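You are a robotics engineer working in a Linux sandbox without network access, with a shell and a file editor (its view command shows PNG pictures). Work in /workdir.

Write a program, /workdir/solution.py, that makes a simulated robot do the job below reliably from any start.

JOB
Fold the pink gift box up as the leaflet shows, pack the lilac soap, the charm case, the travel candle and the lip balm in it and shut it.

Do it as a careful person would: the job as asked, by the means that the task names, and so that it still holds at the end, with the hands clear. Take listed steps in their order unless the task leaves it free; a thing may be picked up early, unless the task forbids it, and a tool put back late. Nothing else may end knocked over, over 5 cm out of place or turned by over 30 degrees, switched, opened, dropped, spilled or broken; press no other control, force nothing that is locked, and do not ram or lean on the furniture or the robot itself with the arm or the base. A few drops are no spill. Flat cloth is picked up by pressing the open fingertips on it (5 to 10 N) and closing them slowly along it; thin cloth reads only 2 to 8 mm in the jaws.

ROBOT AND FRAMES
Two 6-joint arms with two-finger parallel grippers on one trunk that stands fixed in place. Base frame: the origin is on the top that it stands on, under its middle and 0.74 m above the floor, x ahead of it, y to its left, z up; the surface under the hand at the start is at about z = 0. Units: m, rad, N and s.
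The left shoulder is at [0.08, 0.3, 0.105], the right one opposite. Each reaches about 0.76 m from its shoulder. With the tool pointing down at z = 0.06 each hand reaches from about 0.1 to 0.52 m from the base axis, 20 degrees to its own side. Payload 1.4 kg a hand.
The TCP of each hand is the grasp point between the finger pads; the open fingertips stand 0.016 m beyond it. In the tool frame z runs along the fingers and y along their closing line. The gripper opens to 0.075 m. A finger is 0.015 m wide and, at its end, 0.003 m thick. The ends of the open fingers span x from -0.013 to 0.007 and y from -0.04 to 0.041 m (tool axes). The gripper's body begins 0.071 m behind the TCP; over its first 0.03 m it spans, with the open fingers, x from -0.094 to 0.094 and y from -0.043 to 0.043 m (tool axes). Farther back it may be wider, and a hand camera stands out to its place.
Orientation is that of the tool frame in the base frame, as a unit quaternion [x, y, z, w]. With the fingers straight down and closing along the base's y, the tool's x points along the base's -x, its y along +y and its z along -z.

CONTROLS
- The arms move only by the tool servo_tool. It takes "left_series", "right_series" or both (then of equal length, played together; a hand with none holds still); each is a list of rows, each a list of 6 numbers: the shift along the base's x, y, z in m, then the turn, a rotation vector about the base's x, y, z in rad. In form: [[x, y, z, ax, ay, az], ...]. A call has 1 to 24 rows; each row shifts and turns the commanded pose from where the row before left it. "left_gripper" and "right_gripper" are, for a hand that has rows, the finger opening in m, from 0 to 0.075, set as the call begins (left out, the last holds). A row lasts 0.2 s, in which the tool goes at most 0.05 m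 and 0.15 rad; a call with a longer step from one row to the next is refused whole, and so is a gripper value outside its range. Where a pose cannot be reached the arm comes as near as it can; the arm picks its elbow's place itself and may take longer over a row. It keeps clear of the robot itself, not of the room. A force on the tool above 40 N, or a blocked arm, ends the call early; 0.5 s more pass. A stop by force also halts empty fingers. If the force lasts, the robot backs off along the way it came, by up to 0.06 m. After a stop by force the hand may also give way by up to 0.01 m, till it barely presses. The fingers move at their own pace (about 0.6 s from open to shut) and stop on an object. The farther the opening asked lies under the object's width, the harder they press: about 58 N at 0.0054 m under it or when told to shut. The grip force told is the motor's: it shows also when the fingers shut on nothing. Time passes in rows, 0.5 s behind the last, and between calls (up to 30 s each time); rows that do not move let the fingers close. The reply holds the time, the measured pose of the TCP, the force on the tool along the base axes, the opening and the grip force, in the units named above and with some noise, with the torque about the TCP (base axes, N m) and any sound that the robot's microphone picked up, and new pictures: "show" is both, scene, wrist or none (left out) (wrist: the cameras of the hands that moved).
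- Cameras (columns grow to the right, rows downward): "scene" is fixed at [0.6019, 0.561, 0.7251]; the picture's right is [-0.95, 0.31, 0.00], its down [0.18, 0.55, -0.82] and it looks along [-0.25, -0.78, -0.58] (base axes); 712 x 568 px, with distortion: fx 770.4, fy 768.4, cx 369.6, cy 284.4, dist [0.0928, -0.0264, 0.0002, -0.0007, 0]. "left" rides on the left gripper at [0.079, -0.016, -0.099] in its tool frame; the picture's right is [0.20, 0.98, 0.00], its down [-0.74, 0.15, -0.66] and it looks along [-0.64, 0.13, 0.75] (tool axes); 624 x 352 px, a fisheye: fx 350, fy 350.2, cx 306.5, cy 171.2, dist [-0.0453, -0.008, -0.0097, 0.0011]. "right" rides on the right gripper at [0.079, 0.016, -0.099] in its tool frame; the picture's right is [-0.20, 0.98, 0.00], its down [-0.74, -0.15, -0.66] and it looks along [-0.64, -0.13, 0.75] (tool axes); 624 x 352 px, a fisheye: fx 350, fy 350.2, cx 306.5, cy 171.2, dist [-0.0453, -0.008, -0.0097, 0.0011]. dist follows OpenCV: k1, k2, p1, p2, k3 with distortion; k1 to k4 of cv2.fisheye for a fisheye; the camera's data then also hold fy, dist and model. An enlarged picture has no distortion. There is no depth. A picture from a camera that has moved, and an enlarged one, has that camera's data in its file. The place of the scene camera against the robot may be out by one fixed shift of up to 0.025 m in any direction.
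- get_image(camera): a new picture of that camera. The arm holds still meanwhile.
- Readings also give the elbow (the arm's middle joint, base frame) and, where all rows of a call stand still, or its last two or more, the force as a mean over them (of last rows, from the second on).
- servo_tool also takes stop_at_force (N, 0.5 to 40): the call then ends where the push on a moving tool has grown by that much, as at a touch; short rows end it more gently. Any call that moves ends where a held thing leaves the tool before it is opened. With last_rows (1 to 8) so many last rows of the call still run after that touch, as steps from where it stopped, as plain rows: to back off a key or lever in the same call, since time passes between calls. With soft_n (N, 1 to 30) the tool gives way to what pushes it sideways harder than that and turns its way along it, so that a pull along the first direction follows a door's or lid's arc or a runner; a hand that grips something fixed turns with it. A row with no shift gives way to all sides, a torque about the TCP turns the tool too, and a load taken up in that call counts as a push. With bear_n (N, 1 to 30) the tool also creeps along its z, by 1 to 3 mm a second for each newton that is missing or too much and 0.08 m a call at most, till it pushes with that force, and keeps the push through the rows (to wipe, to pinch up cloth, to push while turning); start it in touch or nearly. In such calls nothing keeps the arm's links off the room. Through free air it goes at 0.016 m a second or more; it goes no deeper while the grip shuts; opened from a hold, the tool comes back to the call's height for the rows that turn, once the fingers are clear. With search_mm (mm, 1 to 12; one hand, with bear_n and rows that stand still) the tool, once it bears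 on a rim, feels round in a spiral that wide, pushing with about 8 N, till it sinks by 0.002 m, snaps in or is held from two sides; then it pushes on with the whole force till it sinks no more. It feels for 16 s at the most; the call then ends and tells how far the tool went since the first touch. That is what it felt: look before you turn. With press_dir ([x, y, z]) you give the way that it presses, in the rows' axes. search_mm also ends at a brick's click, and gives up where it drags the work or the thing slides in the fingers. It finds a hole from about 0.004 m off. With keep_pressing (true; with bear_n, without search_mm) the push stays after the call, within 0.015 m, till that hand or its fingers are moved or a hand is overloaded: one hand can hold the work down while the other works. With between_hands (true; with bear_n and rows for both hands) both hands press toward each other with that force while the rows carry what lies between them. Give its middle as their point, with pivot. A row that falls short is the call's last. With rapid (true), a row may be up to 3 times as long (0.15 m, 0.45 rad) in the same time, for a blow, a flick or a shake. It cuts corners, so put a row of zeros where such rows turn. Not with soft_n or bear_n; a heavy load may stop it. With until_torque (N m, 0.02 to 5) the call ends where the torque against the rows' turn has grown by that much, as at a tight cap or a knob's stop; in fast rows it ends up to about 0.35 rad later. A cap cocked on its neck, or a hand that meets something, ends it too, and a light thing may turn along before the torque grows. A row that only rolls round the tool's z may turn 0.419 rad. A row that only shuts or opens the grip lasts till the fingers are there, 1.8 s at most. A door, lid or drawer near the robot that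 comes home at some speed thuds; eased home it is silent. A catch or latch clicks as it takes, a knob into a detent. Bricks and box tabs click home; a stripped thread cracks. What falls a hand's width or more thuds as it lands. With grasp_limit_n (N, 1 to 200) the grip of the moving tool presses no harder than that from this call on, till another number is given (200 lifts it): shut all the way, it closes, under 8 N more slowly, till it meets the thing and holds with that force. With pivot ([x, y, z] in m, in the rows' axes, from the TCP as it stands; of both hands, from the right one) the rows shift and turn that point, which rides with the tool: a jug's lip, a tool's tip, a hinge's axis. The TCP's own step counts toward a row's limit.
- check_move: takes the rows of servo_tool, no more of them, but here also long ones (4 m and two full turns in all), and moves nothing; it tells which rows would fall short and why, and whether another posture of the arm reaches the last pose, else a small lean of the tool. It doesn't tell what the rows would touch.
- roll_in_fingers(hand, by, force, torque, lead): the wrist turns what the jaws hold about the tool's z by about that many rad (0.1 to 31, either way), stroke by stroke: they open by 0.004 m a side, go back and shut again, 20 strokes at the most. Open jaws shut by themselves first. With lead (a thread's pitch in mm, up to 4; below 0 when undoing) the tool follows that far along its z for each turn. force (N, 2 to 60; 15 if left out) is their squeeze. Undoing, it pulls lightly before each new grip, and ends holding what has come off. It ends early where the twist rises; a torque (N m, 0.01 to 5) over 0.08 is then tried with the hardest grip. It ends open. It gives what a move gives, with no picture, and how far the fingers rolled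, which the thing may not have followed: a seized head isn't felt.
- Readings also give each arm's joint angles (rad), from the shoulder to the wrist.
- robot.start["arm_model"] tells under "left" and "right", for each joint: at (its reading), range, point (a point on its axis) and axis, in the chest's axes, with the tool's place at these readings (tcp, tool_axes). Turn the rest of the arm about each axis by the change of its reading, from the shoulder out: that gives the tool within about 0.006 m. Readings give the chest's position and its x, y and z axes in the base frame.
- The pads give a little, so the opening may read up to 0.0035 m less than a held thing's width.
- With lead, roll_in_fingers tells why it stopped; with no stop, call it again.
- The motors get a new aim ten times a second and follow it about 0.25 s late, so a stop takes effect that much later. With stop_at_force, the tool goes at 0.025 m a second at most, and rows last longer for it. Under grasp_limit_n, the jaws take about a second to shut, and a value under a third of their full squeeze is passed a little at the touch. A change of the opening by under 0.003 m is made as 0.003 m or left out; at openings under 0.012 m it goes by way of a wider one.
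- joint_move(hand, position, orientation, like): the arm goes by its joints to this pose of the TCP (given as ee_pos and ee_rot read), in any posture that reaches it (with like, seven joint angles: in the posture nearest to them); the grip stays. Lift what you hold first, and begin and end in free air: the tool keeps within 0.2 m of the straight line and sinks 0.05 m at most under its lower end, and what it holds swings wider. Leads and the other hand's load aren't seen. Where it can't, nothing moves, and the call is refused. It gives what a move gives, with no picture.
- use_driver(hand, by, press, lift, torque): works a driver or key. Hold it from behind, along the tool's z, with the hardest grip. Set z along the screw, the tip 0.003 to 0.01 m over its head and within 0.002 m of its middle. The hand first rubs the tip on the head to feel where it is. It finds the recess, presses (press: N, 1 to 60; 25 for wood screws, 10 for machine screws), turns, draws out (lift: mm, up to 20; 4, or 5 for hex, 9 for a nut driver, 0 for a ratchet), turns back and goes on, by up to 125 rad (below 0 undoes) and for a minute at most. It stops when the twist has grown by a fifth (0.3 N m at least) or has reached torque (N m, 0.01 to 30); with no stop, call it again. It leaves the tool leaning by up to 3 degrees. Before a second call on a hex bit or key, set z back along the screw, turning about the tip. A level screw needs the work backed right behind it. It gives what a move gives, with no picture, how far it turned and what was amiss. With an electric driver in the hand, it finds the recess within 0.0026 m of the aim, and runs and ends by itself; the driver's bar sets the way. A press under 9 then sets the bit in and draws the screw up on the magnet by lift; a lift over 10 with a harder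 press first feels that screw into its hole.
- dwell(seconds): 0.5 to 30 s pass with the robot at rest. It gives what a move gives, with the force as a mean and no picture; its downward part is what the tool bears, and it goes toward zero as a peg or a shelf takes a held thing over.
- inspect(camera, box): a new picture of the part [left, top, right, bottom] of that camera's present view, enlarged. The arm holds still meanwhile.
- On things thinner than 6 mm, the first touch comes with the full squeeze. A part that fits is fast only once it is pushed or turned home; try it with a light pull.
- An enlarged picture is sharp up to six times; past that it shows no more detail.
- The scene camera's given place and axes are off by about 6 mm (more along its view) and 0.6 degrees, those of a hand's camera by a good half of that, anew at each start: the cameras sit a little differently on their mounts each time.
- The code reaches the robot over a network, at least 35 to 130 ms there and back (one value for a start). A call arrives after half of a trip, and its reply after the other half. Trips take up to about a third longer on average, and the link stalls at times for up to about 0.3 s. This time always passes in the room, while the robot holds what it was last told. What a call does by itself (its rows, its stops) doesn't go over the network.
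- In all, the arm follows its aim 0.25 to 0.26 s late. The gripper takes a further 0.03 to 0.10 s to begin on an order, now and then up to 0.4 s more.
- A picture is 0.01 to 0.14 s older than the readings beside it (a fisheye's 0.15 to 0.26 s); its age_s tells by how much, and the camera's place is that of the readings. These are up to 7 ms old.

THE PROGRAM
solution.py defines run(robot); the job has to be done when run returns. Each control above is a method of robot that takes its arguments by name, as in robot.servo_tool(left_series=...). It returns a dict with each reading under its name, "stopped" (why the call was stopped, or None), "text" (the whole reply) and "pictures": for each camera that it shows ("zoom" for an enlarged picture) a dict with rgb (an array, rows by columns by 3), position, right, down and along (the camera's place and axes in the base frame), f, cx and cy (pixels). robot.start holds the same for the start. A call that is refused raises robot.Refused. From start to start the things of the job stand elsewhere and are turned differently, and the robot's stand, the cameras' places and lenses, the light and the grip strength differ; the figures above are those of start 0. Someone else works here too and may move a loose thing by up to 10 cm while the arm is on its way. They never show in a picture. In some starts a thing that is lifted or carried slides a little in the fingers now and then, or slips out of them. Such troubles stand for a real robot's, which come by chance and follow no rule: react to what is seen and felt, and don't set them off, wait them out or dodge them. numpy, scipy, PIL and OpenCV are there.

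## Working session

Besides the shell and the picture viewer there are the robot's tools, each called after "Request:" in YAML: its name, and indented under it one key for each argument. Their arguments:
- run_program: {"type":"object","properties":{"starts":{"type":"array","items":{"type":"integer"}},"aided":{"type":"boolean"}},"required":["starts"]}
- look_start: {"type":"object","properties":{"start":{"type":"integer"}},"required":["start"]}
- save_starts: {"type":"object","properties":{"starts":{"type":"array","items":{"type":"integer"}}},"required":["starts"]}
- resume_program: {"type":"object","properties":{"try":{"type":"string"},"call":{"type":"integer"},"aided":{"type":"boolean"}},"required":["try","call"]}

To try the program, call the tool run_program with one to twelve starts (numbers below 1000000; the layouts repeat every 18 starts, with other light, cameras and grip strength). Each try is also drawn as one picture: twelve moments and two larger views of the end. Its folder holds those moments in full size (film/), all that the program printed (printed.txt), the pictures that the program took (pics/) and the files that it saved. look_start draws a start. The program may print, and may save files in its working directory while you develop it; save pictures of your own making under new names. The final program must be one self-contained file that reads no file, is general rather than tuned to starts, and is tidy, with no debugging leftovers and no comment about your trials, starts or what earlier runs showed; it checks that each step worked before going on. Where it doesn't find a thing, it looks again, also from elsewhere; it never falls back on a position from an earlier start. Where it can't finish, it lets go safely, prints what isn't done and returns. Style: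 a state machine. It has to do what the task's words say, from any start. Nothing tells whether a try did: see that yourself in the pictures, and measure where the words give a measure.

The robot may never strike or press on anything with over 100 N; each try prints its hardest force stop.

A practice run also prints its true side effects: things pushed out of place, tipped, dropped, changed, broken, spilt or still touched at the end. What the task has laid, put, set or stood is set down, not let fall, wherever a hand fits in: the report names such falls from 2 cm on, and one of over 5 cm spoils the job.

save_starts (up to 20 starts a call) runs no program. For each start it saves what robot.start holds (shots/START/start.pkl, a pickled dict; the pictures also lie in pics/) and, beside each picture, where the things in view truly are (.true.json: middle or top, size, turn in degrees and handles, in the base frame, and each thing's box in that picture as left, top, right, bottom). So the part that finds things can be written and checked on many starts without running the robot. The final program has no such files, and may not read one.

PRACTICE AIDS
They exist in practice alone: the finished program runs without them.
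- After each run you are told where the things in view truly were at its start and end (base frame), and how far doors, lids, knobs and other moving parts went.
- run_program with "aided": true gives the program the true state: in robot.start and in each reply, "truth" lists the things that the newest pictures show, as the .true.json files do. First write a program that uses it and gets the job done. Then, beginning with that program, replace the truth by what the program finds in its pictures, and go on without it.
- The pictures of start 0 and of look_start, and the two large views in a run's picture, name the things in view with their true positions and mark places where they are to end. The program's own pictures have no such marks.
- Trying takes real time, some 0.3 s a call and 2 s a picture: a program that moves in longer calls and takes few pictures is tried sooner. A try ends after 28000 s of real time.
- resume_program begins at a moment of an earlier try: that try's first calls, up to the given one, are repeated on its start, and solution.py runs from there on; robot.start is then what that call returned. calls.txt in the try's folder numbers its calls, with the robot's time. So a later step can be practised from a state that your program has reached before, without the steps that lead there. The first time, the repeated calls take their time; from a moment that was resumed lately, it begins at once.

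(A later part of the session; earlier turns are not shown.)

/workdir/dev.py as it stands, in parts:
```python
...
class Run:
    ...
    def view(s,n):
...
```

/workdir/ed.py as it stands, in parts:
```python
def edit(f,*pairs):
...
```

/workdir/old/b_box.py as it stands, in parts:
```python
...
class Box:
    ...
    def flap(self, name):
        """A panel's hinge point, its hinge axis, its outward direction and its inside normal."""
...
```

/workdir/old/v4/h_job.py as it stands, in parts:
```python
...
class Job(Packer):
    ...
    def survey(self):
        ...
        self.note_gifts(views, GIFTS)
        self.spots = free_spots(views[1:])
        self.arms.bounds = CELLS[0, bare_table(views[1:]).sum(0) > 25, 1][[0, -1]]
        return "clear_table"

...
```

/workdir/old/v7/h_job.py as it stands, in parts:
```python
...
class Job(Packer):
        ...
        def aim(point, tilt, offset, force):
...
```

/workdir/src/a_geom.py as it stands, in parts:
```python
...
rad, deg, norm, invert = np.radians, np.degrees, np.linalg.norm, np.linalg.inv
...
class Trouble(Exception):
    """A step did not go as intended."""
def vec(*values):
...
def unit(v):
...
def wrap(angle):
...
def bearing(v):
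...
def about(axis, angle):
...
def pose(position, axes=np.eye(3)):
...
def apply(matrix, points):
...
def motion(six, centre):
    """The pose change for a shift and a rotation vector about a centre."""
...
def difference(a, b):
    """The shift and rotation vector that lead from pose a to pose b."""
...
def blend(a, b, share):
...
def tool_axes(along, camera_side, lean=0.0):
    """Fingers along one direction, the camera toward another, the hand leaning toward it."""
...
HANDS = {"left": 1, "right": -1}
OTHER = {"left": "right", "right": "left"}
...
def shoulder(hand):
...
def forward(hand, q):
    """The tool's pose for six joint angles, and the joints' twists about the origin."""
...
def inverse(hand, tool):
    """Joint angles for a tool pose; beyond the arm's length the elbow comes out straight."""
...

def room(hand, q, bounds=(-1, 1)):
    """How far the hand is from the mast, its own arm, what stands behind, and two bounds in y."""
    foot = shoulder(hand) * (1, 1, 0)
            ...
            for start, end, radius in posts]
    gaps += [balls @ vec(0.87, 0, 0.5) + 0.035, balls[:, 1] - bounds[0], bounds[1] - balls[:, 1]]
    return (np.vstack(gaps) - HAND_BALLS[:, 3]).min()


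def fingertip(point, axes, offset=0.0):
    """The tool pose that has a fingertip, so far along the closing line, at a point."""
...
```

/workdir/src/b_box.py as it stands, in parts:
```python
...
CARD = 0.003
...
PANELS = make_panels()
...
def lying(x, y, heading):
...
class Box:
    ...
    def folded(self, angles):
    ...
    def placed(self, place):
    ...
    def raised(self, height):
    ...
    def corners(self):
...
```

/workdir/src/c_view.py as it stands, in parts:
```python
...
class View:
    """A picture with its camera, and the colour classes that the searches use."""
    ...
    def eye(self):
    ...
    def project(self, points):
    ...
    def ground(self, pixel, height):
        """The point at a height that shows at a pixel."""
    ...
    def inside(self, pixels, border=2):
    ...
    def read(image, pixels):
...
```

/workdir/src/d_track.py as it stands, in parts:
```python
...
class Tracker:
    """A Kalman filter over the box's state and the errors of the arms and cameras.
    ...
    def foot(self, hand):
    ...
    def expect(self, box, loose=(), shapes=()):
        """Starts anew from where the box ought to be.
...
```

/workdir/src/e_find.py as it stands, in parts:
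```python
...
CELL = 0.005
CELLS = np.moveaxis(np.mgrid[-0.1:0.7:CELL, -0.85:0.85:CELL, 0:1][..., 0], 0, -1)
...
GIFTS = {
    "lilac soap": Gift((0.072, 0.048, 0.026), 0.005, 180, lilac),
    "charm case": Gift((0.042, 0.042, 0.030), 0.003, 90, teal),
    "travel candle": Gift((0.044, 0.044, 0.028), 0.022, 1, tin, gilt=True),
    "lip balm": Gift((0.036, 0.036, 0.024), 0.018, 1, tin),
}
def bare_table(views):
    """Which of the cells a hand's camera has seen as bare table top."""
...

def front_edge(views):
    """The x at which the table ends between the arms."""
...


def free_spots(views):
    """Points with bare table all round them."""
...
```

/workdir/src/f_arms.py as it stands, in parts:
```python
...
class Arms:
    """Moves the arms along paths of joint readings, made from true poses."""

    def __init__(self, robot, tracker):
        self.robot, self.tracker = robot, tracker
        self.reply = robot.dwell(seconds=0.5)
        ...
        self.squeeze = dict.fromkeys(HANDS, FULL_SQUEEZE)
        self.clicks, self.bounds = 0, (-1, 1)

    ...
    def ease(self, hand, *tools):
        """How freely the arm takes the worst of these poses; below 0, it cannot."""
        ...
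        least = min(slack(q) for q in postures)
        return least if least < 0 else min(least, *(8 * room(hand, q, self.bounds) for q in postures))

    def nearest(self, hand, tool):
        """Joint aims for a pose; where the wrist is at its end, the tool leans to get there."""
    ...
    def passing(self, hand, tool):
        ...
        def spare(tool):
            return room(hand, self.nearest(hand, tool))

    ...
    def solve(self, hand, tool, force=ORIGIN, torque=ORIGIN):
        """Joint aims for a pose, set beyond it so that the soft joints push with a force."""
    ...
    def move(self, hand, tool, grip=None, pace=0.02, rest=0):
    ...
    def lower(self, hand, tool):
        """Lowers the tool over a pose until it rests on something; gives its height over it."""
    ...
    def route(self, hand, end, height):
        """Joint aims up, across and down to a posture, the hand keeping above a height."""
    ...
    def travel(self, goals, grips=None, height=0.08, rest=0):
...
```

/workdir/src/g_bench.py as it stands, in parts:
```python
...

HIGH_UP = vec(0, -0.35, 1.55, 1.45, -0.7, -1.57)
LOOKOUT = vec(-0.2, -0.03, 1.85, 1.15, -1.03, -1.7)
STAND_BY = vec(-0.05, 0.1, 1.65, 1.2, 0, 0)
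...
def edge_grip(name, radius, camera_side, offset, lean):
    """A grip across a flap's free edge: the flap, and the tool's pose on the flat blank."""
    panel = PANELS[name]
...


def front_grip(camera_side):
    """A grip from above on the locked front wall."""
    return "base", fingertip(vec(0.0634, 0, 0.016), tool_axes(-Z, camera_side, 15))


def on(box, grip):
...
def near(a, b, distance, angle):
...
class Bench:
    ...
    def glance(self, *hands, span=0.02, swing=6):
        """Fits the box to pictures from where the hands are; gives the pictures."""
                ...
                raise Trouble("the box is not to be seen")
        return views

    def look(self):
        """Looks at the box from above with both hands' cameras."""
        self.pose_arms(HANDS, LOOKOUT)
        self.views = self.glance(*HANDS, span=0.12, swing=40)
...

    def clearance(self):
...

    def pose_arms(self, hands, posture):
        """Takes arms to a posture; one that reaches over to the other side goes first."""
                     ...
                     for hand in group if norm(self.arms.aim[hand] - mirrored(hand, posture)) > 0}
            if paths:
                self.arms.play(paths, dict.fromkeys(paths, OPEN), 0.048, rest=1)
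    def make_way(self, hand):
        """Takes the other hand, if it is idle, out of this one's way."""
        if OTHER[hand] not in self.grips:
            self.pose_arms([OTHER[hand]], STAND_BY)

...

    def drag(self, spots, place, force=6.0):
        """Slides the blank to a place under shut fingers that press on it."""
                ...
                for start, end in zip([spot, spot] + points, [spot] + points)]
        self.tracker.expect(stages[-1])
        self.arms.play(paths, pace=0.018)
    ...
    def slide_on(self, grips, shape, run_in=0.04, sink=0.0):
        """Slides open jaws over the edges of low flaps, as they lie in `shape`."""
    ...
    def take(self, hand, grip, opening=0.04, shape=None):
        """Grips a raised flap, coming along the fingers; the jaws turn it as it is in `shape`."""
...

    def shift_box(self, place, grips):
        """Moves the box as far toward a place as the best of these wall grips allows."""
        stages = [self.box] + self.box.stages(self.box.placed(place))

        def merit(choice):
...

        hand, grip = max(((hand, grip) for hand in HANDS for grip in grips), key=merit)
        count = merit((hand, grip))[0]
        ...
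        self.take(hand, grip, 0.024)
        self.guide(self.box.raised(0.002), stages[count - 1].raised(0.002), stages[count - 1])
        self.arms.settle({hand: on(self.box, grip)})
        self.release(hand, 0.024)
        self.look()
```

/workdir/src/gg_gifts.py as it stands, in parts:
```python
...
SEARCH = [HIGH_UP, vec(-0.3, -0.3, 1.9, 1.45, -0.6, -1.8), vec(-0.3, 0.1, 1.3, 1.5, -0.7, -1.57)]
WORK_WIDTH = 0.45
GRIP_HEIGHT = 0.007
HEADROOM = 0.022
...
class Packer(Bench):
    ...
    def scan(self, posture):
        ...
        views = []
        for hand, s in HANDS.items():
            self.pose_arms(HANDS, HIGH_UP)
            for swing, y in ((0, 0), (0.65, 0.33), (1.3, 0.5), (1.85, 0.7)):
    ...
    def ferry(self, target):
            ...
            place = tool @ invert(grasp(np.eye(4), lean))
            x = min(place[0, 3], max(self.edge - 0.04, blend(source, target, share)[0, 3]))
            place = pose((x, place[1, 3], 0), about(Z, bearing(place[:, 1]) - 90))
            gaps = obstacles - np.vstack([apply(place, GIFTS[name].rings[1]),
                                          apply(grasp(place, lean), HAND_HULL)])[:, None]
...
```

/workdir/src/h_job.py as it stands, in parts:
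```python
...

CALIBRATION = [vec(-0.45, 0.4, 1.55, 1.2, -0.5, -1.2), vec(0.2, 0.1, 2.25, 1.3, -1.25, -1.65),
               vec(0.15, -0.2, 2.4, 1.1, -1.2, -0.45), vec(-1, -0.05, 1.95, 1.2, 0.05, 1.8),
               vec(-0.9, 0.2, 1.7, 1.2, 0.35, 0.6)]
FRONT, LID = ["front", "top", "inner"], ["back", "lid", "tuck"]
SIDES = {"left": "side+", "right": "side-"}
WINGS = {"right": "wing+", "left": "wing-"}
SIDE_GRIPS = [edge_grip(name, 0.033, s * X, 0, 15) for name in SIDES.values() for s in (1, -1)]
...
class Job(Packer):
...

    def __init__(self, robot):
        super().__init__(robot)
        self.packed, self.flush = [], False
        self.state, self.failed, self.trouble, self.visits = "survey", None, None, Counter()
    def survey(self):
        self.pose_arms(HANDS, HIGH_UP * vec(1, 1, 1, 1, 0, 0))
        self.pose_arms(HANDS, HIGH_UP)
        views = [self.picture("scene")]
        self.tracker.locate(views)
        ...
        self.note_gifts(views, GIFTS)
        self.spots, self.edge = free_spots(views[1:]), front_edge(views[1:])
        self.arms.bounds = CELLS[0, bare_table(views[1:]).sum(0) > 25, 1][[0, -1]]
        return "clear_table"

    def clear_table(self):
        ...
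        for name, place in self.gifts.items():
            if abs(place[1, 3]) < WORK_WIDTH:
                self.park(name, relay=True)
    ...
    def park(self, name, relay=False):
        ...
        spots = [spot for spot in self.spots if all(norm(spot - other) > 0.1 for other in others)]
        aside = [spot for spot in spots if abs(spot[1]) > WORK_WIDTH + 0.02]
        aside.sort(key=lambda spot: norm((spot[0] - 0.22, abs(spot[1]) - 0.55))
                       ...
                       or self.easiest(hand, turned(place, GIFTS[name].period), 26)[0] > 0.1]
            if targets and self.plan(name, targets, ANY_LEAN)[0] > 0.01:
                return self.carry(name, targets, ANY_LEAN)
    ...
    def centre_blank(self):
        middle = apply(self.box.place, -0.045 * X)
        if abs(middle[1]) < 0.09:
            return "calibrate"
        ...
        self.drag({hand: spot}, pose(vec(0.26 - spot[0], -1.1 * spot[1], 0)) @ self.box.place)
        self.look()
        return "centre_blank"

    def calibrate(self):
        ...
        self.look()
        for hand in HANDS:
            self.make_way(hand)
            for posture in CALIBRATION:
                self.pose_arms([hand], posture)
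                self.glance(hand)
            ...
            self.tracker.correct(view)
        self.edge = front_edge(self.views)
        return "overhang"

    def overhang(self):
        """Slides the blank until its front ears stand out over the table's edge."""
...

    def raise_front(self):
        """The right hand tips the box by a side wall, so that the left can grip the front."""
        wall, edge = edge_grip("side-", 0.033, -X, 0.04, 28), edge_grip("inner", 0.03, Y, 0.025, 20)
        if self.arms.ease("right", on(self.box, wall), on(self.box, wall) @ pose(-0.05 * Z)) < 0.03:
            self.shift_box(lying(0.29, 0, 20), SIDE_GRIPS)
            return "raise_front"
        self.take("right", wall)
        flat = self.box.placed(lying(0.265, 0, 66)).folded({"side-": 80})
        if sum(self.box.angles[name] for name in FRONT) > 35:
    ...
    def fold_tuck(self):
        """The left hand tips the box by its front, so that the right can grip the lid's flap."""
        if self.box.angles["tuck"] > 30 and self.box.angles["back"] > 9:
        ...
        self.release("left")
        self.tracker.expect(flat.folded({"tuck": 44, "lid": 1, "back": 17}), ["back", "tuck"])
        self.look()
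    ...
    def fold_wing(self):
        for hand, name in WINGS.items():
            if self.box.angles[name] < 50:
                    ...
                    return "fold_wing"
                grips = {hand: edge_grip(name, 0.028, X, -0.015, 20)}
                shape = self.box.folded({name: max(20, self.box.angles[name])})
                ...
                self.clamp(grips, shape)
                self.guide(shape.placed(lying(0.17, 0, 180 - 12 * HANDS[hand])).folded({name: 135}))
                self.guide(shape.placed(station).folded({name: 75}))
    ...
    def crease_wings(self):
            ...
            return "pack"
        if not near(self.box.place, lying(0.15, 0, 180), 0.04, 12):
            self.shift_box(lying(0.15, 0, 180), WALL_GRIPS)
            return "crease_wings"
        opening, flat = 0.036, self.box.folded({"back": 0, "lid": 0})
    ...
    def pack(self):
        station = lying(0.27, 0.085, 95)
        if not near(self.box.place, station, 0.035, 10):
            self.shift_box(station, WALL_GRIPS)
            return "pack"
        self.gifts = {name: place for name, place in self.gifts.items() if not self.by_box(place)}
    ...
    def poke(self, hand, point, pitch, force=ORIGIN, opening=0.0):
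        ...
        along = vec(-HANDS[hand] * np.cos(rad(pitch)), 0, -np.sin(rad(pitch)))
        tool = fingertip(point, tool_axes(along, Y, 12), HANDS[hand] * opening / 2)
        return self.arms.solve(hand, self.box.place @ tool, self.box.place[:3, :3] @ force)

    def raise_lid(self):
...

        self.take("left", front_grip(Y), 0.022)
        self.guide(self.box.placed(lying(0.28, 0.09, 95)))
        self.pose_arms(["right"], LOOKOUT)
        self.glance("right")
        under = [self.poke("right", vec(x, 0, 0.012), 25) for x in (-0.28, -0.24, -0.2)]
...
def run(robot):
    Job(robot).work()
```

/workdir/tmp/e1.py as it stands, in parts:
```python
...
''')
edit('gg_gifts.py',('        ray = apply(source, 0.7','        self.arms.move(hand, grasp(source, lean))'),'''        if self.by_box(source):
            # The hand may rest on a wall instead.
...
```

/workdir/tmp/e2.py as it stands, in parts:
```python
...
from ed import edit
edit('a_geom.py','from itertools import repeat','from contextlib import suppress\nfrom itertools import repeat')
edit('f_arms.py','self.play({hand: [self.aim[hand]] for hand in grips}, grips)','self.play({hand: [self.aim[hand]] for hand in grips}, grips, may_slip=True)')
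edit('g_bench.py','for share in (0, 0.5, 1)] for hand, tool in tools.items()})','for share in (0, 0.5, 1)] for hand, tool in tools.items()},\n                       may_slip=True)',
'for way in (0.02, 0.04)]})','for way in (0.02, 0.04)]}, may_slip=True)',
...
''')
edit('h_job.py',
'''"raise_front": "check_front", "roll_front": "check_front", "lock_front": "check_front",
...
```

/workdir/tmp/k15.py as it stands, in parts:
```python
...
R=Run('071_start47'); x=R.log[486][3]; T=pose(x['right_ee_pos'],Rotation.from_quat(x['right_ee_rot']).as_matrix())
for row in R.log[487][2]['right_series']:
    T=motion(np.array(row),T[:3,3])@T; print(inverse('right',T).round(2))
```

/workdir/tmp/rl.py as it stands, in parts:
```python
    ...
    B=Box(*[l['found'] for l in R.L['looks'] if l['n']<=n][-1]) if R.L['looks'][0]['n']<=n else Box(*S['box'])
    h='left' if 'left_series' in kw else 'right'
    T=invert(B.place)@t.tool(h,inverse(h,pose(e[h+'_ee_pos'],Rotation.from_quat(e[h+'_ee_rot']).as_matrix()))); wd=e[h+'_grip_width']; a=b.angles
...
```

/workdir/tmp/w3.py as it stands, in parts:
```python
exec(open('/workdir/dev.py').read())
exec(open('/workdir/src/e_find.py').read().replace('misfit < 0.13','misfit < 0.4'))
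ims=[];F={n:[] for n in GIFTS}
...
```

```bash
cd /workdir && mkdir -p old/v8 && cp src/*.py old/v8/ && cat util.py | head -30; cat > tmp/n1.py <<'E'
exec(open('/workdir/dev.py').read()); from util import load,truth
np.set_printoptions(precision=3,suppress=True)
S=load(4); P=S['pictures']
q0=inverse('left',pose(S['left_ee_pos'],Rotation.from_quat(S['left_ee_rot']).as_matrix())); print(q0)
v=View('left',P['left'],q0); mount=invert(forward('left',q0)[0])@v.given
for n,q in [('look',LOOKOUT),('high',HIGH_UP),('stand',STAND_BY)]+[('cal',c) for c in CALIBRATION]:
    T=forward('left',q)[0]; v.camera=T@mount; print(n,'tcp',T[:3,3],'eye',v.eye,'px',v.project(vec(.25,0,0)),'dir(tool)',T[:3,:3].T@unit(vec(.25,0,0)-v.eye),'dist %.2f'%norm(vec(.25,0,0)-v.eye))
v=View('scene',P['scene']); print('L4 corners',v.ground(vec(380,130),0),v.ground(vec(166,232),0),'skirt',v.ground(vec(0,467),-.74),v.ground(vec(262,337),-.74))
v=View('scene',load(2)['pictures']['scene']); print('L2 corners',v.ground(vec(318,17),0),v.ground(vec(530,85),0))
for s in range(18):
    v=View('scene',load(s)['pictures']['scene']); px=v.project(CELLS); t=v.read(v.table.astype(np.float32),px)>.5; ins=v.inside(px)&((CELLS-v.eye)@v.camera[:3,2]>0.05); t&=ins
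    far=CELLS[...,0]>0.56
    print(s,v.eye,[(int((t&far&(k*CELLS[...,1]>0)).sum()),int((ins&far&(k*CELLS[...,1]>0)).sum())) for k in (1,-1)])
E
python3 tmp/n1.py
```

```text
import json,pickle,numpy as np,cv2
def load(i): return pickle.load(open(f'/workdir/shots/{i}/start.pkl','rb'))
def truth(i):
    T={}
    for c in ['left','right','scene']:
        for t in json.load(open(f'/workdir/shots/{i}/pics/000_{c}.true.json'))['things']: T[t['name']]=t
    return T
def loadpic(path):
    p=json.load(open(path+'.json')); p['rgb']=cv2.imread(path+'.png')[:,:,::-1].copy()
    for k in ('position','right','down','along'): p[k]=np.array(p[k])
    return p
def proj(p,P):
    P=np.asarray(P,float); d=P-p['position']
    x=d@p['right']; y=d@p['down']; z=d@p['along']
    m=p.get('model')
    if m=='fisheye':
        r=np.hypot(x,y)+1e-12; th=np.arctan2(r,z); k=p['dist']; t2=th*th
        td=th*(1+t2*(k[0]+t2*(k[1]+t2*(k[2]+t2*k[3])))); td=np.where(th>1.3,9,td); x=x/r*td; y=y/r*td
    else:
        z=np.maximum(z,1e-3); x=x/z;y=y/z
        if m=='radial':
            k1,k2,p1,p2,k3=p['dist']; r2=np.minimum(x*x+y*y,1.2); s=1+r2*(k1+r2*(k2+r2*k3))
            x,y=x*s+2*p1*x*y+p2*(r2+2*x*x),y*s+p1*(r2+2*y*y)+2*p2*x*y
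    return np.stack([p['f']*x+p['cx'],p.get('fy',p['f'])*y+p['cy']],-1)
def boxframe(T):
    c=np.array(T['pink gift box']['centre'][:2]); a=np.array(T['pink gift box inner wall']['centre'][:2])-np.array(T['pink gift box back wall']['centre'][:2])
    return c,np.arctan2(a[1],a[0])
def topview(p,x0,x1,y0,y1,res,z=0,c=(0,0),yaw=0):
    xs=np.arange(x1,x0,-res); ys=np.arange(y1,y0,-res)
    X,Y=np.meshgrid(xs,ys,indexing='ij')
[-0.171 -0.378  1.941  1.061 -0.047 -0.181]
look tcp [0.312 0.08  0.247] eye [0.327 0.124 0.366] px [333.412 168.052] dir(tool) [-0.62   0.207  0.757] dist 0.39
high tcp [0.278 0.159 0.345] eye [0.232 0.162 0.464] px [430.192  68.229] dir(tool) [-0.294  0.413  0.862] dist 0.49
stand tcp [0.36  0.285 0.139] eye [0.263 0.274 0.221] px [  5.632 -77.085] dir(tool) [ 0.118 -0.779  0.615] dist 0.35
cal tcp [0.329 0.041 0.113] eye [0.308 0.027 0.238] px [378.976  17.188] dir(tool) [-0.211  0.249  0.945] dist 0.25
cal tcp [0.314 0.176 0.162] eye [0.369 0.258 0.243] px [277.776 125.87 ] dir(tool) [-0.557  0.032  0.83 ] dist 0.37
cal tcp [0.226 0.161 0.159] eye [0.165 0.227 0.249] px [361.13   83.112] dir(tool) [-0.4    0.241  0.884] dist 0.35
cal tcp [0.253 0.094 0.109] eye [0.316 0.136 0.212] px [406.412 126.144] dir(tool) [-0.461  0.383  0.8  ] dist 0.26
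cal tcp [0.307 0.118 0.118] eye [0.256 0.176 0.219] px [151.694 207.12 ] dir(tool) [-0.738 -0.288  0.61 ] dist 0.28
L4 corners [0.157 0.511 0.   ] [-0.376 -0.032  0.   ] skirt [-0.941 -0.287 -0.74 ] [-0.248  0.294 -0.74 ]
L2 corners [ 0.177 -0.617 -0.   ] [-0.238 -0.18   0.   ]
0 [0.602 0.561 0.725] [(0, 83), (0, 4589)]
1 [0.744 0.471 0.628] [(0, 0), (0, 3232)]
2 [0.506 0.783 0.903] [(2888, 3457), (0, 4451)]
3 [ 0.421 -0.46   0.802] [(0, 4563), (0, 470)]
4 [ 0.261 -1.585  1.284] [(38, 4563), (4119, 4590)]
5 [0.685 0.589 0.844] [(0, 2184), (0, 1375)]
6 [ 0.554 -0.844  0.642] [(0, 164), (0, 1213)]
7 [0.545 0.553 0.794] [(0, 0), (0, 4246)]
8 [ 0.606 -0.888  0.754] [(0, 1434), (0, 2754)]
9 [0.66  0.462 0.739] [(0, 116), (0, 4583)]
10 [0.577 0.428 0.757] [(0, 0), (0, 769)]
11 [0.728 0.917 1.035] [(0, 2612), (0, 1421)]
12 [ 0.63  -0.372  0.809] [(0, 1594), (0, 0)]
13 [0.744 0.517 1.111] [(0, 319), (0, 4590)]
14 [ 0.35  -0.996  0.649] [(0, 4563), (0, 3384)]
15 [ 0.634 -0.387  0.78 ] [(0, 2098), (0, 28)]
16 [ 0.639 -0.32   0.833] [(0, 2471), (0, 23)]
17 [0.538 0.317 0.915] [(0, 0), (0, 3438)]
```

```bash
cd /workdir && cat src/y_truth.py; python3 - <<'E'
from util import *
S=load(2); print({k:v for k,v in S.items() if k not in('pictures','text','arm_model')}); print({k:v for k,v in S['pictures']['scene'].items() if k!='rgb'})
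E
```

```text
np.set_printoptions(precision=4,suppress=True,linewidth=190)
NAMES={'front wall':'front','wall top':'top','inner wall':'inner','back wall':'back','lid':'lid','lid flap':'tuck'}
for _a,_t in (('right','+'),('left','-')): NAMES.update({_a+' side':'side'+_t,_a+' front ear':'front ear'+_t,_a+' back ear':'back ear'+_t,_a+' lid wing':'wing'+_t})
SHORT={n:(''.join(w[0] for w in n.split())+n[-1] if n[-1] in '+-' else n[:2]) for n in CREASES}
def truebox(things,old=None):
    T={t['name'].replace('pink gift box ',''):t for t in things}
    ang={**(old.angles if old else {}),**{NAMES[n]:x['now'] for n,x in T.items() if n in NAMES}}
    m=Box(np.eye(4),ang); A=[];B=[]
    for n,x in T.items():
        if n in NAMES:
            c=PANELS[NAMES[n]].parent; ok=True
            while c!='base': ok&=c in [NAMES[k] for k in T if k in NAMES]; c=PANELS[c].parent
            if ok:
                p,ax=m.hinge(NAMES[n]); A+=[p+ax*.04,p-ax*.04]; B+=[x['pivot']+vec(*x['axis'])*.04,x['pivot']-vec(*x['axis'])*.04]
    if len(A)<4:
        t=T.get('pink gift box')
        return Box(lying(*t['centre'][:2],t['yaw']-90),ang) if t else old and old.folded(ang)
    A=np.array(A);B=np.array(B); R=Rotation.align_vectors(B-B.mean(0),A-A.mean(0))[0].as_matrix(); c=B.mean(0)-R@A.mean(0)
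    for child,par in (('lid','back'),('lid flap','lid'),('wall top','front')):
        if child in T and par not in [NAMES[k] for k in T if k in NAMES]:
            p=apply(invert(Box(pose(c,R),ang).frames[PANELS[par].parent]),vec(*T[child]['pivot']))-PANELS[par].hinge
            ang[par]=deg(np.arctan2(p[2],p@PANELS[par].outward))
    if R[2,2]>0.99993 and c[2]<0.0028: return Box(lying(c[0],c[1],bearing(R[:,0])),ang)
    return Box(pose(c,R),ang)
def boxstr(b,th=2.5):
    if b is not None and b.angles["tuck"]>10: b=b.folded({n:0 for n in ("front","top","inner","side+","side-","front ear+","front ear-") if 74<b.angles[n]<106})
    if b is None: return 'none'
    R=b.place[:3,:3]; s='(%d,%d,%d) h%.0f'%(*np.round(b.centre*1e3),b.heading)
    if R[2,2]<0.9999: s+=' nose%+.0f roll%+.0f'%(deg(np.arcsin(R[2,0])),deg(np.arcsin(R[2,1])))
    return s+' '+' '.join('%s%s%.0f'%(SHORT[n],'' if n[-1] in '+-' and a>0 else '=',a) for n,a in b.angles.items() if abs(a)>th)
{'stopped': None, 'clock': 0.0, 'left_ee_pos': [0.1618, 0.5413, 0.1267], 'left_ee_rot': [-0.002, 1.0, 0.004, 0.001], 'left_wrist_force': [0.1, -0.3, 0.0], 'left_moment': [0.01, -0.04, 0.0], 'left_grip_width': 0.075, 'left_grasp_force': 0.1, 'left_joint angles': [-1.026, 0.028, 0.0, 1.791, 1.314, 1.573, -1.023], 'left_elbow': [0.0741, 0.3239, 0.369], 'right_ee_pos': [0.3874, -0.2224, 0.1249], 'right_ee_rot': [0.004, 1.0, -0.004, -0.008], 'right_wrist_force': [-1.0, -1.2, 0.0], 'right_moment': [-0.01, -0.02, -0.03], 'right_grip_width': 0.075, 'right_grasp_force': 0.1, 'right_joint angles': [0.208, 0.438, 0.0, 1.293, 1.429, 1.576, 0.216], 'right_elbow': [0.1889, -0.273, 0.3441], 'chest position': [0.0002, -0.0001, 0.1049], 'chest axes': [[1.0, 0.0, 0.0], [0.0, 1.0, 0.0], [0.0, 0.0, 1.0]]}
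{'position': array([0.5062, 0.7831, 0.9031]), 'right': array([-0.9466,  0.3224,  0.    ]), 'down': array([ 0.2725,  0.8001, -0.5344]), 'along': array([-0.1723, -0.5059, -0.8452]), 'f': 552.2, 'cx': 369.6, 'cy': 284.4, 'fy': 550.7, 'dist': array([ 0.0928, -0.0264,  0.0002, -0.0007,  0.    ]), 'model': 'radial', 'age_s': 0.072}
```

```bash
cd /workdir && cat > src/ff_site.py <<'E'
# ---------------------------------------------------------------- where the work is done
# Postures are those of the left arm, unless they are listed by hand.

UPRIGHT = vec(0, -0.35, 1.55, 1.45, 0, 0)
HIGH_UP = vec(0, -0.35, 1.55, 1.45, -0.7, -1.57)
LOOKOUT = vec(-0.2, -0.03, 1.85, 1.15, -1.03, -1.7)
STAND_BY = vec(-0.05, 0.1, 1.65, 1.2, 0, 0)
FOLDED = vec(0, -0.4, 1.75, 1.48, 0, 0)
CALIBRATION = np.array([(-0.45, 0.4, 1.55, 1.2, -0.5, -1.2), (0.2, 0.1, 2.25, 1.3, -1.25, -1.65),
                        (0.15, -0.2, 2.4, 1.1, -1.2, -0.45), (-1, -0.05, 1.95, 1.2, 0.05, 1.8),
                        (-0.9, 0.2, 1.7, 1.2, 0.35, 0.6)])
SIDES = {"left": "side+", "right": "side-"}


def mirrored(hand, posture, swing=0.0):
    """A posture for either arm, swung outward about the shoulder."""
    return (posture + vec(swing, 0, 0, 0, 0, 0)) * vec(HANDS[hand], 1, 1, 1, *[HANDS[hand]] * 2)


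def edge_grip(name, radius, camera_side, offset, lean):
    """A grip across a flap's free edge: the flap, and the tool's pose on the flat blank."""
    panel = PANELS[name]
    return name, pose(panel.hinge + radius * panel.outward + offset * camera_side,
                      tool_axes(-panel.outward, camera_side, lean))


def front_grip(camera_side):
    """A grip from above on the locked front wall."""
    return "base", fingertip(vec(0.0634, 0, 0.016), tool_axes(-Z, camera_side, 15))


class Site:
    """The robot faces the table's edge squarely, and both hands work between the arms."""

    # The hands that can go anywhere, and the way to the table's free edge.
    hands, outward = list(HANDS), X
    # Where the blank is looked at, and where it is turned.
    middle, pivot = vec(0.26, 0, 0), vec(0.25, 0, 0)
    # The box's places for the steps, and how far from them the holding hand may take it over.
    rolling, tucking = lying(0.265, 0, 66), lying(0.27, 0.08, 108)
    ironing, packing, closing = lying(0.15, 0, 180), lying(0.27, 0.085, 95), lying(0.28, 0.09, 95)
    leeway = 0.15, 72
    # Hand and grip for the front wall and for the lid's flap, while that is folded.
    tuck_grips = {"left": front_grip(Y), "right": edge_grip("tuck", 0.027, Y, 0, 25)}
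    # While the lid is shut: how far each hand comes from aside, and the y at which they push.
    slants, push_line = {"left": 0, "right": 0}, 0.0

    rising = [{hand: mirrored(hand, posture) for hand in HANDS} for posture in (UPRIGHT, HIGH_UP)]
    stand_by = {hand: mirrored(hand, STAND_BY) for hand in HANDS}
    calibration = {hand: mirrored(hand, CALIBRATION) for hand in HANDS}
    # The swings of a scan, each with how far aside the table has to go on for it.
    swings = (0, 0), (0.65, 0.33), (1.3, 0.5), (1.85, 0.7)

    def __init__(self):
        self.edge, self.fences = None, [(vec(0.87, 0, 0.5), 0.035)]

    def measure(self, views):
        """Notes the table's free edge, and fences off what lies beyond its two ends."""
        self.edge = table_end(views, self.pivot, self.outward)
        low, high = CELLS[0, bare_table(views).sum(0) > 25, 1][[0, -1]]
        self.fences[1:] = (Y, -low), (-Y, high)

    def lookout(self, hand, box):
        return mirrored(hand, LOOKOUT)

    def hand_for(self, point):
        return min(self.hands, key=lambda hand: norm(point - shoulder(hand)))

    def aside(self, point):
        """How far a point is outside the work area."""
        return abs(point[1]) - 0.45

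    def berth(self, point):
        """How far a point is from the best places for putting a gift aside."""
        return norm((point[0] - 0.22, abs(point[1]) - 0.55))

    def overhang(self, sides):
        """For flat sides: where the blank is gripped, by which grips, and where it goes then."""
        grips = {hand: edge_grip(name, 0.033, -X, -0.088, 22)
                 for hand, name in SIDES.items() if name in sides}
        return lying(self.edge - 0.022, 0, 0), grips, lying(0.3, 0, 0)

    def stand_in(self, hand, flap):
        """The hand that does this one's work on a kind of flap, and the frame of its places."""
        return hand, np.eye(4)

    def way(self, box, place):
        """The stages by which the box goes to a place."""
        return box.stages(box.placed(place))


class Corner(Site):
    """The robot stands aslant in a corner, and the leaflet hems its left arm in.

    The right hand does all that one hand can do. For the rest it brings the box toward the
    left hand, which reaches through between the mast and the leaflet.
    """

    hands, outward = ["right"], about(Z, 225) @ X
    middle, pivot = vec(0.31, -0.3, 0), vec(0.39, -0.44, 0)
    rolling, tucking = lying(0.26, -0.2, 115), lying(0.3, -0.33, 298)
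    ironing, packing, closing = lying(0.2, -0.22, 160), lying(0.36, -0.24, 115), lying(0.31, -0.195, 117)
    leeway = 0.035, 12
    tuck_grips = {"right": front_grip(-Y), "left": edge_grip("tuck", 0.027, -Y, 0, 25)}
    slants, push_line = {"left": 0, "right": 55}, 0.035
    turns = {("left", "side"): 32, ("right", "side"): -72, ("left", "wing"): 36, ("right", "wing"): -72}

    rising = [{"left": mirrored("left", FOLDED, swing), "right": mirrored("right", posture)}
              for swing, posture in ((0.1, UPRIGHT), (-1.1, HIGH_UP))]
    stand_by = {"left": rising[-1]["left"], "right": mirrored("right", STAND_BY, 1)}
    calibration = {"left": np.array([(-1.1, 0.1, 1.4, 1.2, 0, 0)]),
                   "right": mirrored("right", CALIBRATION, 1)}
    swings = (0, 0), (-0.65, 0), *Site.swings[1:]

    def __init__(self):
        super().__init__()
        self.fences = []

    def measure(self, views):
        """Notes the table's free edge, and fences off the leaflet, which leans back."""
        self.edge = table_end(views, self.pivot, self.outward)
        depth = table_end(views, vec(0.23, -0.23, 0), -self.outward)
        self.fences[:] = [(0.89 * self.outward + 0.45 * Z, 0.89 * depth)]
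        if depth < 0.19:
            raise Trouble("the leaflet leaves too little room")

    def lookout(self, hand, box):
        offset = (box.corners().mean(0) - shoulder(hand))[:2]
        if hand == "right":
            return mirrored(hand, LOOKOUT, 1 - rad(min(bearing(offset), 20)))
        return vec(-1.15, 0.3, 1.1, np.interp(norm(offset), (0.5, 0.85), (1.5, 1.2)), 0, 0)

    def aside(self, point):
        return norm((point - shoulder("right"))[:2]) - 0.55

    def berth(self, point):
        return norm(point - vec(0.6, -0.55, 0))

    def overhang(self, sides):
        name, s = ("side-", -1) if "side-" in sides else ("side+", 1)
        centre = (self.edge - 0.09) * self.outward + 0.66 * np.cross(Z, self.outward)
        place = lying(*centre[:2], 160 - 90 * s)
        return place, {"right": edge_grip(name, 0.033, s * X, -0.088, 10)}, pose(-0.09 * self.outward) @ place

    def stand_in(self, hand, flap):
        axes = about(Z, self.turns[hand, flap])
        return "right", pose(shoulder("right") - axes @ shoulder(hand), axes)

    def way(self, box, place):
        """A wide turn is made away from the leaflet and the arm's foot."""
        boxes = [box, box.placed(place)]
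        if abs(wrap(boxes[1].heading - box.heading)) > 40:
            turning = [box] + box.stages(boxes[1])
            boxes[1:1] = [stage.placed(pose((self.pivot - apply(stage.place, -0.06 * X)) * (1, 1, 0))
                                       @ stage.place) for stage in turning]
        return [stage for start, end in zip(boxes, boxes[1:]) for stage in start.stages(end)]


class Mirror:
    """The robot as a mirror shows it, so that a corner on either side is worked the same way."""

    FLIP = vec(1, -1, 1)

    def __init__(self, robot):
        self.robot, self.Refused = robot, robot.Refused

    @staticmethod
    def swap(name):
        hand, mark, rest = name.partition("_")
        return OTHER.get(hand, hand) + mark + rest

    def reflect(self, reply):
        reply = {self.swap(name): value for name, value in reply.items()}
        for hand in HANDS:
            reply[hand + "_ee_pos"] = self.FLIP * reply[hand + "_ee_pos"]
            reply[hand + "_ee_rot"] = vec(*-self.FLIP, 1) * reply[hand + "_ee_rot"]
        return reply

    def dwell(self, seconds):
        return self.reflect(self.robot.dwell(seconds=seconds))

    def servo_tool(self, **orders):
        for name in {"left_series", "right_series"} & set(orders):
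            orders[name] = (np.r_[self.FLIP, -self.FLIP] * orders[name]).tolist()
        return self.reflect(self.robot.servo_tool(
            **{self.swap(name): value for name, value in orders.items()}))

    def get_image(self, camera):
        picture = dict(self.robot.get_image(camera=self.swap(camera))["pictures"][self.swap(camera)])
        picture.update({name: self.FLIP * picture[name] for name in ("position", "down", "along")},
                       right=-self.FLIP * picture["right"], rgb=np.asarray(picture["rgb"])[:, ::-1])
        picture["cx"] = picture["rgb"].shape[1] - 1 - picture["cx"]
        return {"pictures": {camera: picture}}


E
python3 - <<'E'
from ed import edit
edit('a_geom.py','''def room(hand, q, bounds=(-1, 1)):
    """How far the hand is from the mast, its own arm, what stands behind, and two bounds in y."""''','''def room(hand, q, fences):
    """How far the hand is from the mast, its own arm and the fences (normals and offsets)."""''',
'''    gaps += [balls @ vec(0.87, 0, 0.5) + 0.035, balls[:, 1] - bounds[0], bounds[1] - balls[:, 1]]
''','''    gaps += [balls @ normal + offset for normal, offset in fences]
''')
edit('e_find.py',('def front_edge','def free_spots'),'''def table_end(views, through, way):
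    """How far from the origin the table ends along a way, in a strip through a point."""
    points = CELLS[bare_table(views) > 0]
    lanes = np.round((points - through) @ np.cross(Z, way) / (2 * CELL))
    return np.percentile([(points[lanes == lane] @ way).max(initial=0) for lane in range(-19, 20)], 60)


def open_side(view):
    """The hand on whose side the table goes on far ahead of the robot, or None."""
    pixels = view.project(CELLS)
    ahead = (view.read(view.table.astype(np.float32), pixels) > 0.5) & (CELLS[..., 0] > 0.56)
    if ahead.sum() < 400:
        return None
    return "left" if CELLS[ahead, 1].mean() > 0 else "right"


''')
edit('f_arms.py','''    def __init__(self, robot, tracker):
        self.robot, self.tracker = robot, tracker''','''    def __init__(self, robot, tracker, fences):
        self.robot, self.tracker, self.fences = robot, tracker, fences''',
'self.clicks, self.bounds = 0, (-1, 1)','self.clicks = 0','room(hand, q, self.bounds)','room(hand, q, self.fences)',
'room(hand, self.nearest(hand, tool))','room(hand, self.nearest(hand, tool), self.fences[:1])')
edit('g_bench.py',('HIGH_UP = vec','def on('),'',
'''    def __init__(self, robot):
        self.robot, self.tracker = robot, Tracker()
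        self.arms = Arms(robot, self.tracker)''','''    def __init__(self, robot, site):
        self.robot, self.site, self.tracker = robot, site, Tracker()
        self.arms = Arms(robot, self.tracker, site.fences)''',
'self.pose_arms(HANDS, LOOKOUT)','self.pose_arms({hand: self.site.lookout(hand, self.box) for hand in HANDS})',
('    def pose_arms','            if paths:'),'''    def pose_arms(self, postures):
        """Takes arms to their postures; one that reaches over to the other side goes first."""
        over = [hand for hand in postures if HANDS[hand] * self.arms.tool(hand)[1, 3] < 0.04]
        for group in (over, [hand for hand in postures if hand not in over]):
            paths = {hand: self.arms.route(hand, postures[hand], self.clearance())
                     for hand in group if norm(self.arms.aim[hand] - postures[hand]) > 0}
''',
'self.pose_arms([OTHER[hand]], STAND_BY)','self.pose_arms({OTHER[hand]: self.site.stand_by[OTHER[hand]]})',
('    def drag(','        self.tracker.expect(stages[-1])'),'''    def drag(self, spots, place):
        """Slides the blank to a place under shut fingers."""
        tilt, swing = (-12, 165) if len(spots) > 1 else (10, 105)
        axes = {hand: tool_axes(about(X, tilt * s) @ -Z, about(Z, swing * s) @ X, 10)
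                for hand, s in HANDS.items()}
        self.rub(spots, place, lambda hand, box: axes[hand], 0, 6)

    def twirl(self, hand, spot, place):
        """Slides and turns the blank to a place under one hand's open fingers."""
        halfway = blend(self.box.place, place, 0.5)
        inward = shoulder(hand) - apply(halfway @ invert(self.box.place), spot)
        axes = halfway[:3, :3].T @ tool_axes(-Z, inward, 10)
        self.rub({hand: spot}, place, lambda _, box: box.place[:3, :3] @ axes, 0.07, 12)

    def rub(self, spots, place, axes, opening, force):
        """Presses fingertips on spots of the blank and moves them as it is to move."""
        def pressing(hand, point, box=self.box):
            return fingertip(point, axes(hand, box))

        self.arms.travel({hand: pressing(hand, spot + 0.025 * Z) for hand, spot in spots.items()},
                         dict.fromkeys(spots, opening), self.clearance())
        stages, paths = [self.box] + self.box.stages(self.box.placed(place)), {}
        for hand, spot in spots.items():
            spot = spot + self.arms.lower(hand, pressing(hand, spot)) * Z
            points = [apply(box.place @ invert(self.box.place), spot) for box in stages]
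            paths[hand] = [
                self.arms.solve(hand, pressing(hand, end, box),
                                force * (0.55 * (end - start) / (norm(end - start) + 1e-3) - Z))
                for start, end, box in zip([spot] + points, points, stages)]
''',
'''    def shift_box(self, place, grips):
        """Moves the box as far toward a place as the best of these wall grips allows."""
        stages = [self.box] + self.box.stages(self.box.placed(place))
''','''    def shift_box(self, place, distance, angle, grips):
        """Unless the box is that near a place, moves it toward there; tells whether it did.

        It goes as far as the best of these wall grips allows.
        """
        if near(self.box.place, place, distance, angle):
            return False
        stages = [self.box] + self.site.way(self.box, place)
''','for hand in HANDS for grip in grips','for hand in self.site.hands for grip in grips',
'self.guide(self.box.raised(0.002), stages[count - 1].raised(0.002), stages[count - 1])','self.guide(*[box.raised(0.002) for box in stages[:count]], stages[count - 1])',
'''        self.release(hand, 0.024)
        self.look()
''','''        self.release(hand, 0.024)
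        self.look()
        return True
''')
edit('gg_gifts.py','WORK_WIDTH = 0.45\n','','''    def __init__(self, robot):
        super().__init__(robot)
        self.gifts, self.spots, self.edge, self.load = {}, [], None, None''','''    def __init__(self, robot, site):
        super().__init__(robot, site)
        self.gifts, self.spots, self.load = {}, [], None''',
('        for hand, s in HANDS.items():\n            self.pose_arms(HANDS, HIGH_UP)','        return views'),'''        for hand in self.site.hands:
            self.pose_arms(self.site.rising[-1])
            for swing, y in self.site.swings:
                beyond = bare_table([view for view in views if view.name == hand])
                if y and not beyond[:, HANDS[hand] * CELLS[0, :, 1] > y].any():
                    break
                self.pose_arms({hand: mirrored(hand, posture, swing)})
                views += self.glance(hand, span=0.05)
        self.pose_arms(self.site.rising[-1])
''','''        for hand in HANDS:
            for lean''','''        for hand in self.site.hands:
            for lean''',
('            x = min(place[0, 3]','            gaps = obs'),'''            outward, spot = self.site.outward, place[:3, 3] * (1, 1, 0)
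            limit = max(self.site.edge - 0.04, blend(source, target, share)[:3, 3] @ outward)
            place = pose(spot - max(0.0, spot @ outward - limit) * outward,
                         about(Z, bearing(place[:, 1]) - 90))
''')
edit('h_job.py',('CALIBRATION = [','FRONT, LID'),'','SIDES = {"left": "side+", "right": "side-"}\n','',
'''    def __init__(self, robot):
        super().__init__(robot)''','''    def __init__(self, robot, site):
        super().__init__(robot, site)''',
('        self.pose_arms(HANDS, HIGH_UP * vec','        views = [self.picture("scene")]'),'''        for postures in self.site.rising:
            self.pose_arms(postures)
''',
('        self.spots, self.edge =','        return "clear_table"'),'''        self.spots = free_spots(views[1:])
        self.site.measure(views[1:])
''','if abs(place[1, 3]) < WORK_WIDTH:','if self.site.aside(place[:3, 3]) < 0:',
('        aside = [spot for spot','            if targets and'),'''        aside = [spot for spot in spots if self.site.aside(spot) > 0.02]
        aside.sort(key=lambda spot: self.site.berth(spot) + 0.1 * norm(spot - self.gifts[name][:3, 3]))
        midway = sorted(spots + [self.box.centre + CARD / 2 * Z],
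                        key=lambda spot: norm(spot - self.site.middle)) if relay else []
        for spot in aside[:20] + midway[:1]:
            hand = self.site.hand_for(spot)
            targets = [place for place in turned(pose(spot), 45) if self.site.aside(spot) < 0
                       or self.easiest(hand, turned(place, GIFTS[name].period), 26)[0] > 0.1]
''',
('        if abs(middle[1]) < 0.09:','        self.look()\n        return "centre_blank"'),'''        if abs(middle - self.site.middle)[1] < 0.09:
            return "calibrate"
        hand, spot = self.site.hand_for(middle), middle + max(0.0, 0.24 - middle[0]) * X
        self.make_way(hand)
        self.drag({hand: spot}, pose((self.site.middle - spot) * (1, 1.1, 0)) @ self.box.place)
''',
'''            for posture in CALIBRATION:
                self.pose_arms([hand], posture)''','''            for posture in self.site.calibration[hand]:
                self.pose_arms({hand: posture})''',
'self.edge = front_edge(self.views)','self.site.edge = table_end(self.views, self.site.pivot, self.site.outward)',
('    def overhang(self):','    def raise_front'),'''    def flat_sides(self):
        return [name for name in SIDES.values() if self.box.angles[name] < 25]

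    def overhang(self):
        """Slides the blank until ears of its flat sides stand out over the table's edge."""
        goal = self.site.overhang(self.flat_sides())[0]
        miss = difference(self.box.place, goal)
        if (abs(miss[:3] @ self.site.outward) + 0.12 * abs(miss[5]) < 0.024
                and abs(miss[:3] @ np.cross(Z, self.site.outward)) < 0.03):
            return "lift_sides"
        swing = np.clip(deg(miss[5]), -60, 60)
        if abs(swing) > 35:
            goal = lying(*self.site.pivot[:2], self.box.heading + swing) @ pose(0.04 * X)
        middle = apply(self.box.place, -0.04 * X)
        middle[0] += np.clip(0.22 - middle[0], 0, 0.05)
        if len(self.site.hands) == 1:
            self.make_way(*self.site.hands)
            self.twirl(*self.site.hands, middle, goal)
        else:
            self.drag({hand: middle + 0.1 * s * about(Z, -swing / 2) @ Y
                       for hand, s in HANDS.items()}, goal)
        self.look()
        return "overhang"

    def lift_sides(self):
        """Bends the side walls by their ears, far enough to be gripped themselves."""
        if not self.flat_sides():
            return "fold_side"
        place, grips, home = self.site.overhang(self.flat_sides())
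        if not near(self.box.place, place, 0.04, 12):
            return "overhang"
        names, home = [name for name, _ in grips.values()], self.box.placed(home)

        def bent(box, angle):
            return box.folded(dict.fromkeys(names, angle))

        if len(grips) == 1:
            self.make_way(*grips)
        self.slide_on(grips, bent(self.box, 25), sink=0.007)
        self.clamp(grips, bent(self.box, 25).raised(0.002))
        self.guide(bent(home, 45).raised(0.002), bent(home, 84), bent(home, springs_to(84)))
        for hand in grips:
            self.release(hand, 0.03)
        self.tracker.expect(self.box, names)
        self.look()
        return "lift_sides"

    def fold_side(self):
        for side, name in SIDES.items():
            if self.box.angles[name] < 62:
                (hand, frame), s = self.site.stand_in(side, "side"), HANDS[side]
                station = frame @ lying(0.29, 0, 0)
                if self.shift_box(station, 0.08, 30, SIDE_GRIPS):
                    return "fold_side"
                self.take(hand, edge_grip(name, 0.04, -X, 0, 15), 0.03)
                self.guide(self.box.placed(frame @ lying(0.3, 0.03 * s, -8 * s)).folded({name: 138}))
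                self.guide(self.box.placed(station).folded({name: 74}))
                self.release(hand)
                self.tracker.expect(self.box, [name])
                self.look()
                return "fold_side"
        return "fold_ear"

    def fold_ear(self):
        def setting(name):
            side, most = EARS[name]
            hand, frame = self.site.stand_in(side, "side")
            station = frame @ lying(0.29, 0, 8 * HANDS[side])
            return not near(self.box.place, station, 0.15, 45), name, most, hand, frame, station

        due = [setting(name) for name, (_, most) in EARS.items()
               if self.box.angles[name] < springs_to(most) - 22]
        if not due:
            return "raise_front"
        _, name, most, hand, frame, station = min(due, key=lambda ear: ear[0])
        if self.shift_box(station, 0.06, 24, SIDE_GRIPS):
            return "fold_ear"
        panel = PANELS[name]
        grip = name, fingertip(panel.hinge + 0.038 * panel.outward,
                               tool_axes(-panel.hinge * Y, -panel.outward))

        def within_reach(box, angles, margin):
            for angle in angles:
                if self.arms.ease(hand, on(box.folded({name: angle}), grip)) > margin:
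                    return box.folded({name: angle})
            raise Trouble(f"the {name} is out of reach")

        self.take(hand, grip, shape=within_reach(self.box, np.arange(self.box.angles[name], 90, 5), 0.15))
        bent = within_reach(self.box.placed(station), range(most, 100, -5), 0)
        rest = springs_to(bent.angles[name] - 12)
        self.guide(bent)
        self.guide(bent.placed(frame @ lying(0.28, 0, 0)).folded({name: rest + 10}))
        self.release(hand)
        self.tracker.expect(self.box.folded({name: rest}), [name])
        self.look()
        return "fold_ear"

''',
('        if self.arms.ease("right", on(self.box, wall)','        self.take("right", wall)'),'''        if self.shift_box(self.site.rolling, *self.site.leeway, SIDE_GRIPS):
            return "raise_front"
''','self.box.placed(lying(0.265, 0, 66))','self.box.placed(self.site.rolling)',
('        """The left hand tips the box by its front','        self.tracker.expect(flat.folded({"tuck": 44'),'''        """One hand tips the box by its front, so that the other can grip the lid's flap."""
        if self.box.angles["tuck"] > 30 and self.box.angles["back"] > 9:
            return "fold_wing"
        if self.shift_box(self.site.tucking, *self.site.leeway, WALL_GRIPS):
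            return "fold_tuck"
        (holder, wall), (hand, edge) = self.site.tuck_grips.items()
        flat = self.box.placed(self.site.tucking)
        self.take(holder, wall)
        self.guide(flat.raised(0.003),
                   flat.placed(flat.place @ motion(vec(0, 0, 0, 0, rad(6), 0), 0.068 * X)))
        self.slide_on({hand: edge}, self.box.folded({"tuck": 20}))
        self.guide(flat)
        self.clamp({hand: edge}, flat.folded({"tuck": 25, "back": 4}))
        self.guide(flat.folded({"tuck": 95, "back": 1}),
                   flat.folded({"tuck": 30, "lid": 8, "back": 64}))
        self.guide(flat.folded({"tuck": 48, "lid": 2, "back": 22}))
        self.release(hand)
        self.release(holder)
''',
('        for hand, name in WINGS.items():','                grips = {hand: edge_grip(name, 0.028'),'''        for side, name in WINGS.items():
            if self.box.angles[name] < 50:
                hand, frame = self.site.stand_in(side, "wing")
                station = frame @ lying(0.15, 0, 180)
                if self.shift_box(station, 0.03, 10, WALL_GRIPS):
                    return "fold_wing"
''','''                self.guide(shape.placed(lying(0.17, 0, 180 - 12 * HANDS[hand])).folded({name: 135}))''',
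'''                self.guide(shape.placed(frame @ lying(0.17, 0, 180 - 12 * HANDS[side]))
                           .folded({name: 135}))''',
'''        if not near(self.box.place, lying(0.15, 0, 180), 0.04, 12):
            self.shift_box(lying(0.15, 0, 180), WALL_GRIPS)
''','''        if self.shift_box(self.site.ironing, 0.04, 12, WALL_GRIPS):
''','''        station = lying(0.27, 0.085, 95)
        if not near(self.box.place, station, 0.035, 10):
            self.shift_box(station, WALL_GRIPS)
''','''        if self.shift_box(self.site.packing, 0.035, 10, WALL_GRIPS):
''',
'''        tool = fingertip(point, tool_axes(along, Y, 12), HANDS[hand] * opening / 2)
''','''        axes = about(Z, HANDS[hand] * self.site.slants[hand]) @ tool_axes(along, Y, 12)
        tool = fingertip(point + self.site.push_line * Y, axes, HANDS[hand] * opening / 2)
''',
'''        self.take("left", front_grip(Y), 0.022)
        self.guide(self.box.placed(lying(0.28, 0.09, 95)))
        self.pose_arms(["right"], LOOKOUT)
''','''        if self.shift_box(self.site.closing, *self.site.leeway, WALL_GRIPS):
            return "raise_lid"
        self.take("left", front_grip(Y), 0.022)
        self.guide(self.box.placed(self.site.closing))
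        self.pose_arms({"right": self.site.lookout("right", self.box)})
''',
'''    Job(robot).work()''','''    side = open_side(View("scene", robot.start["pictures"]["scene"]))
    Job(Mirror(robot) if side == "left" else robot, Corner() if side else Site()).work()''')
E
```

```text
(no output)
```

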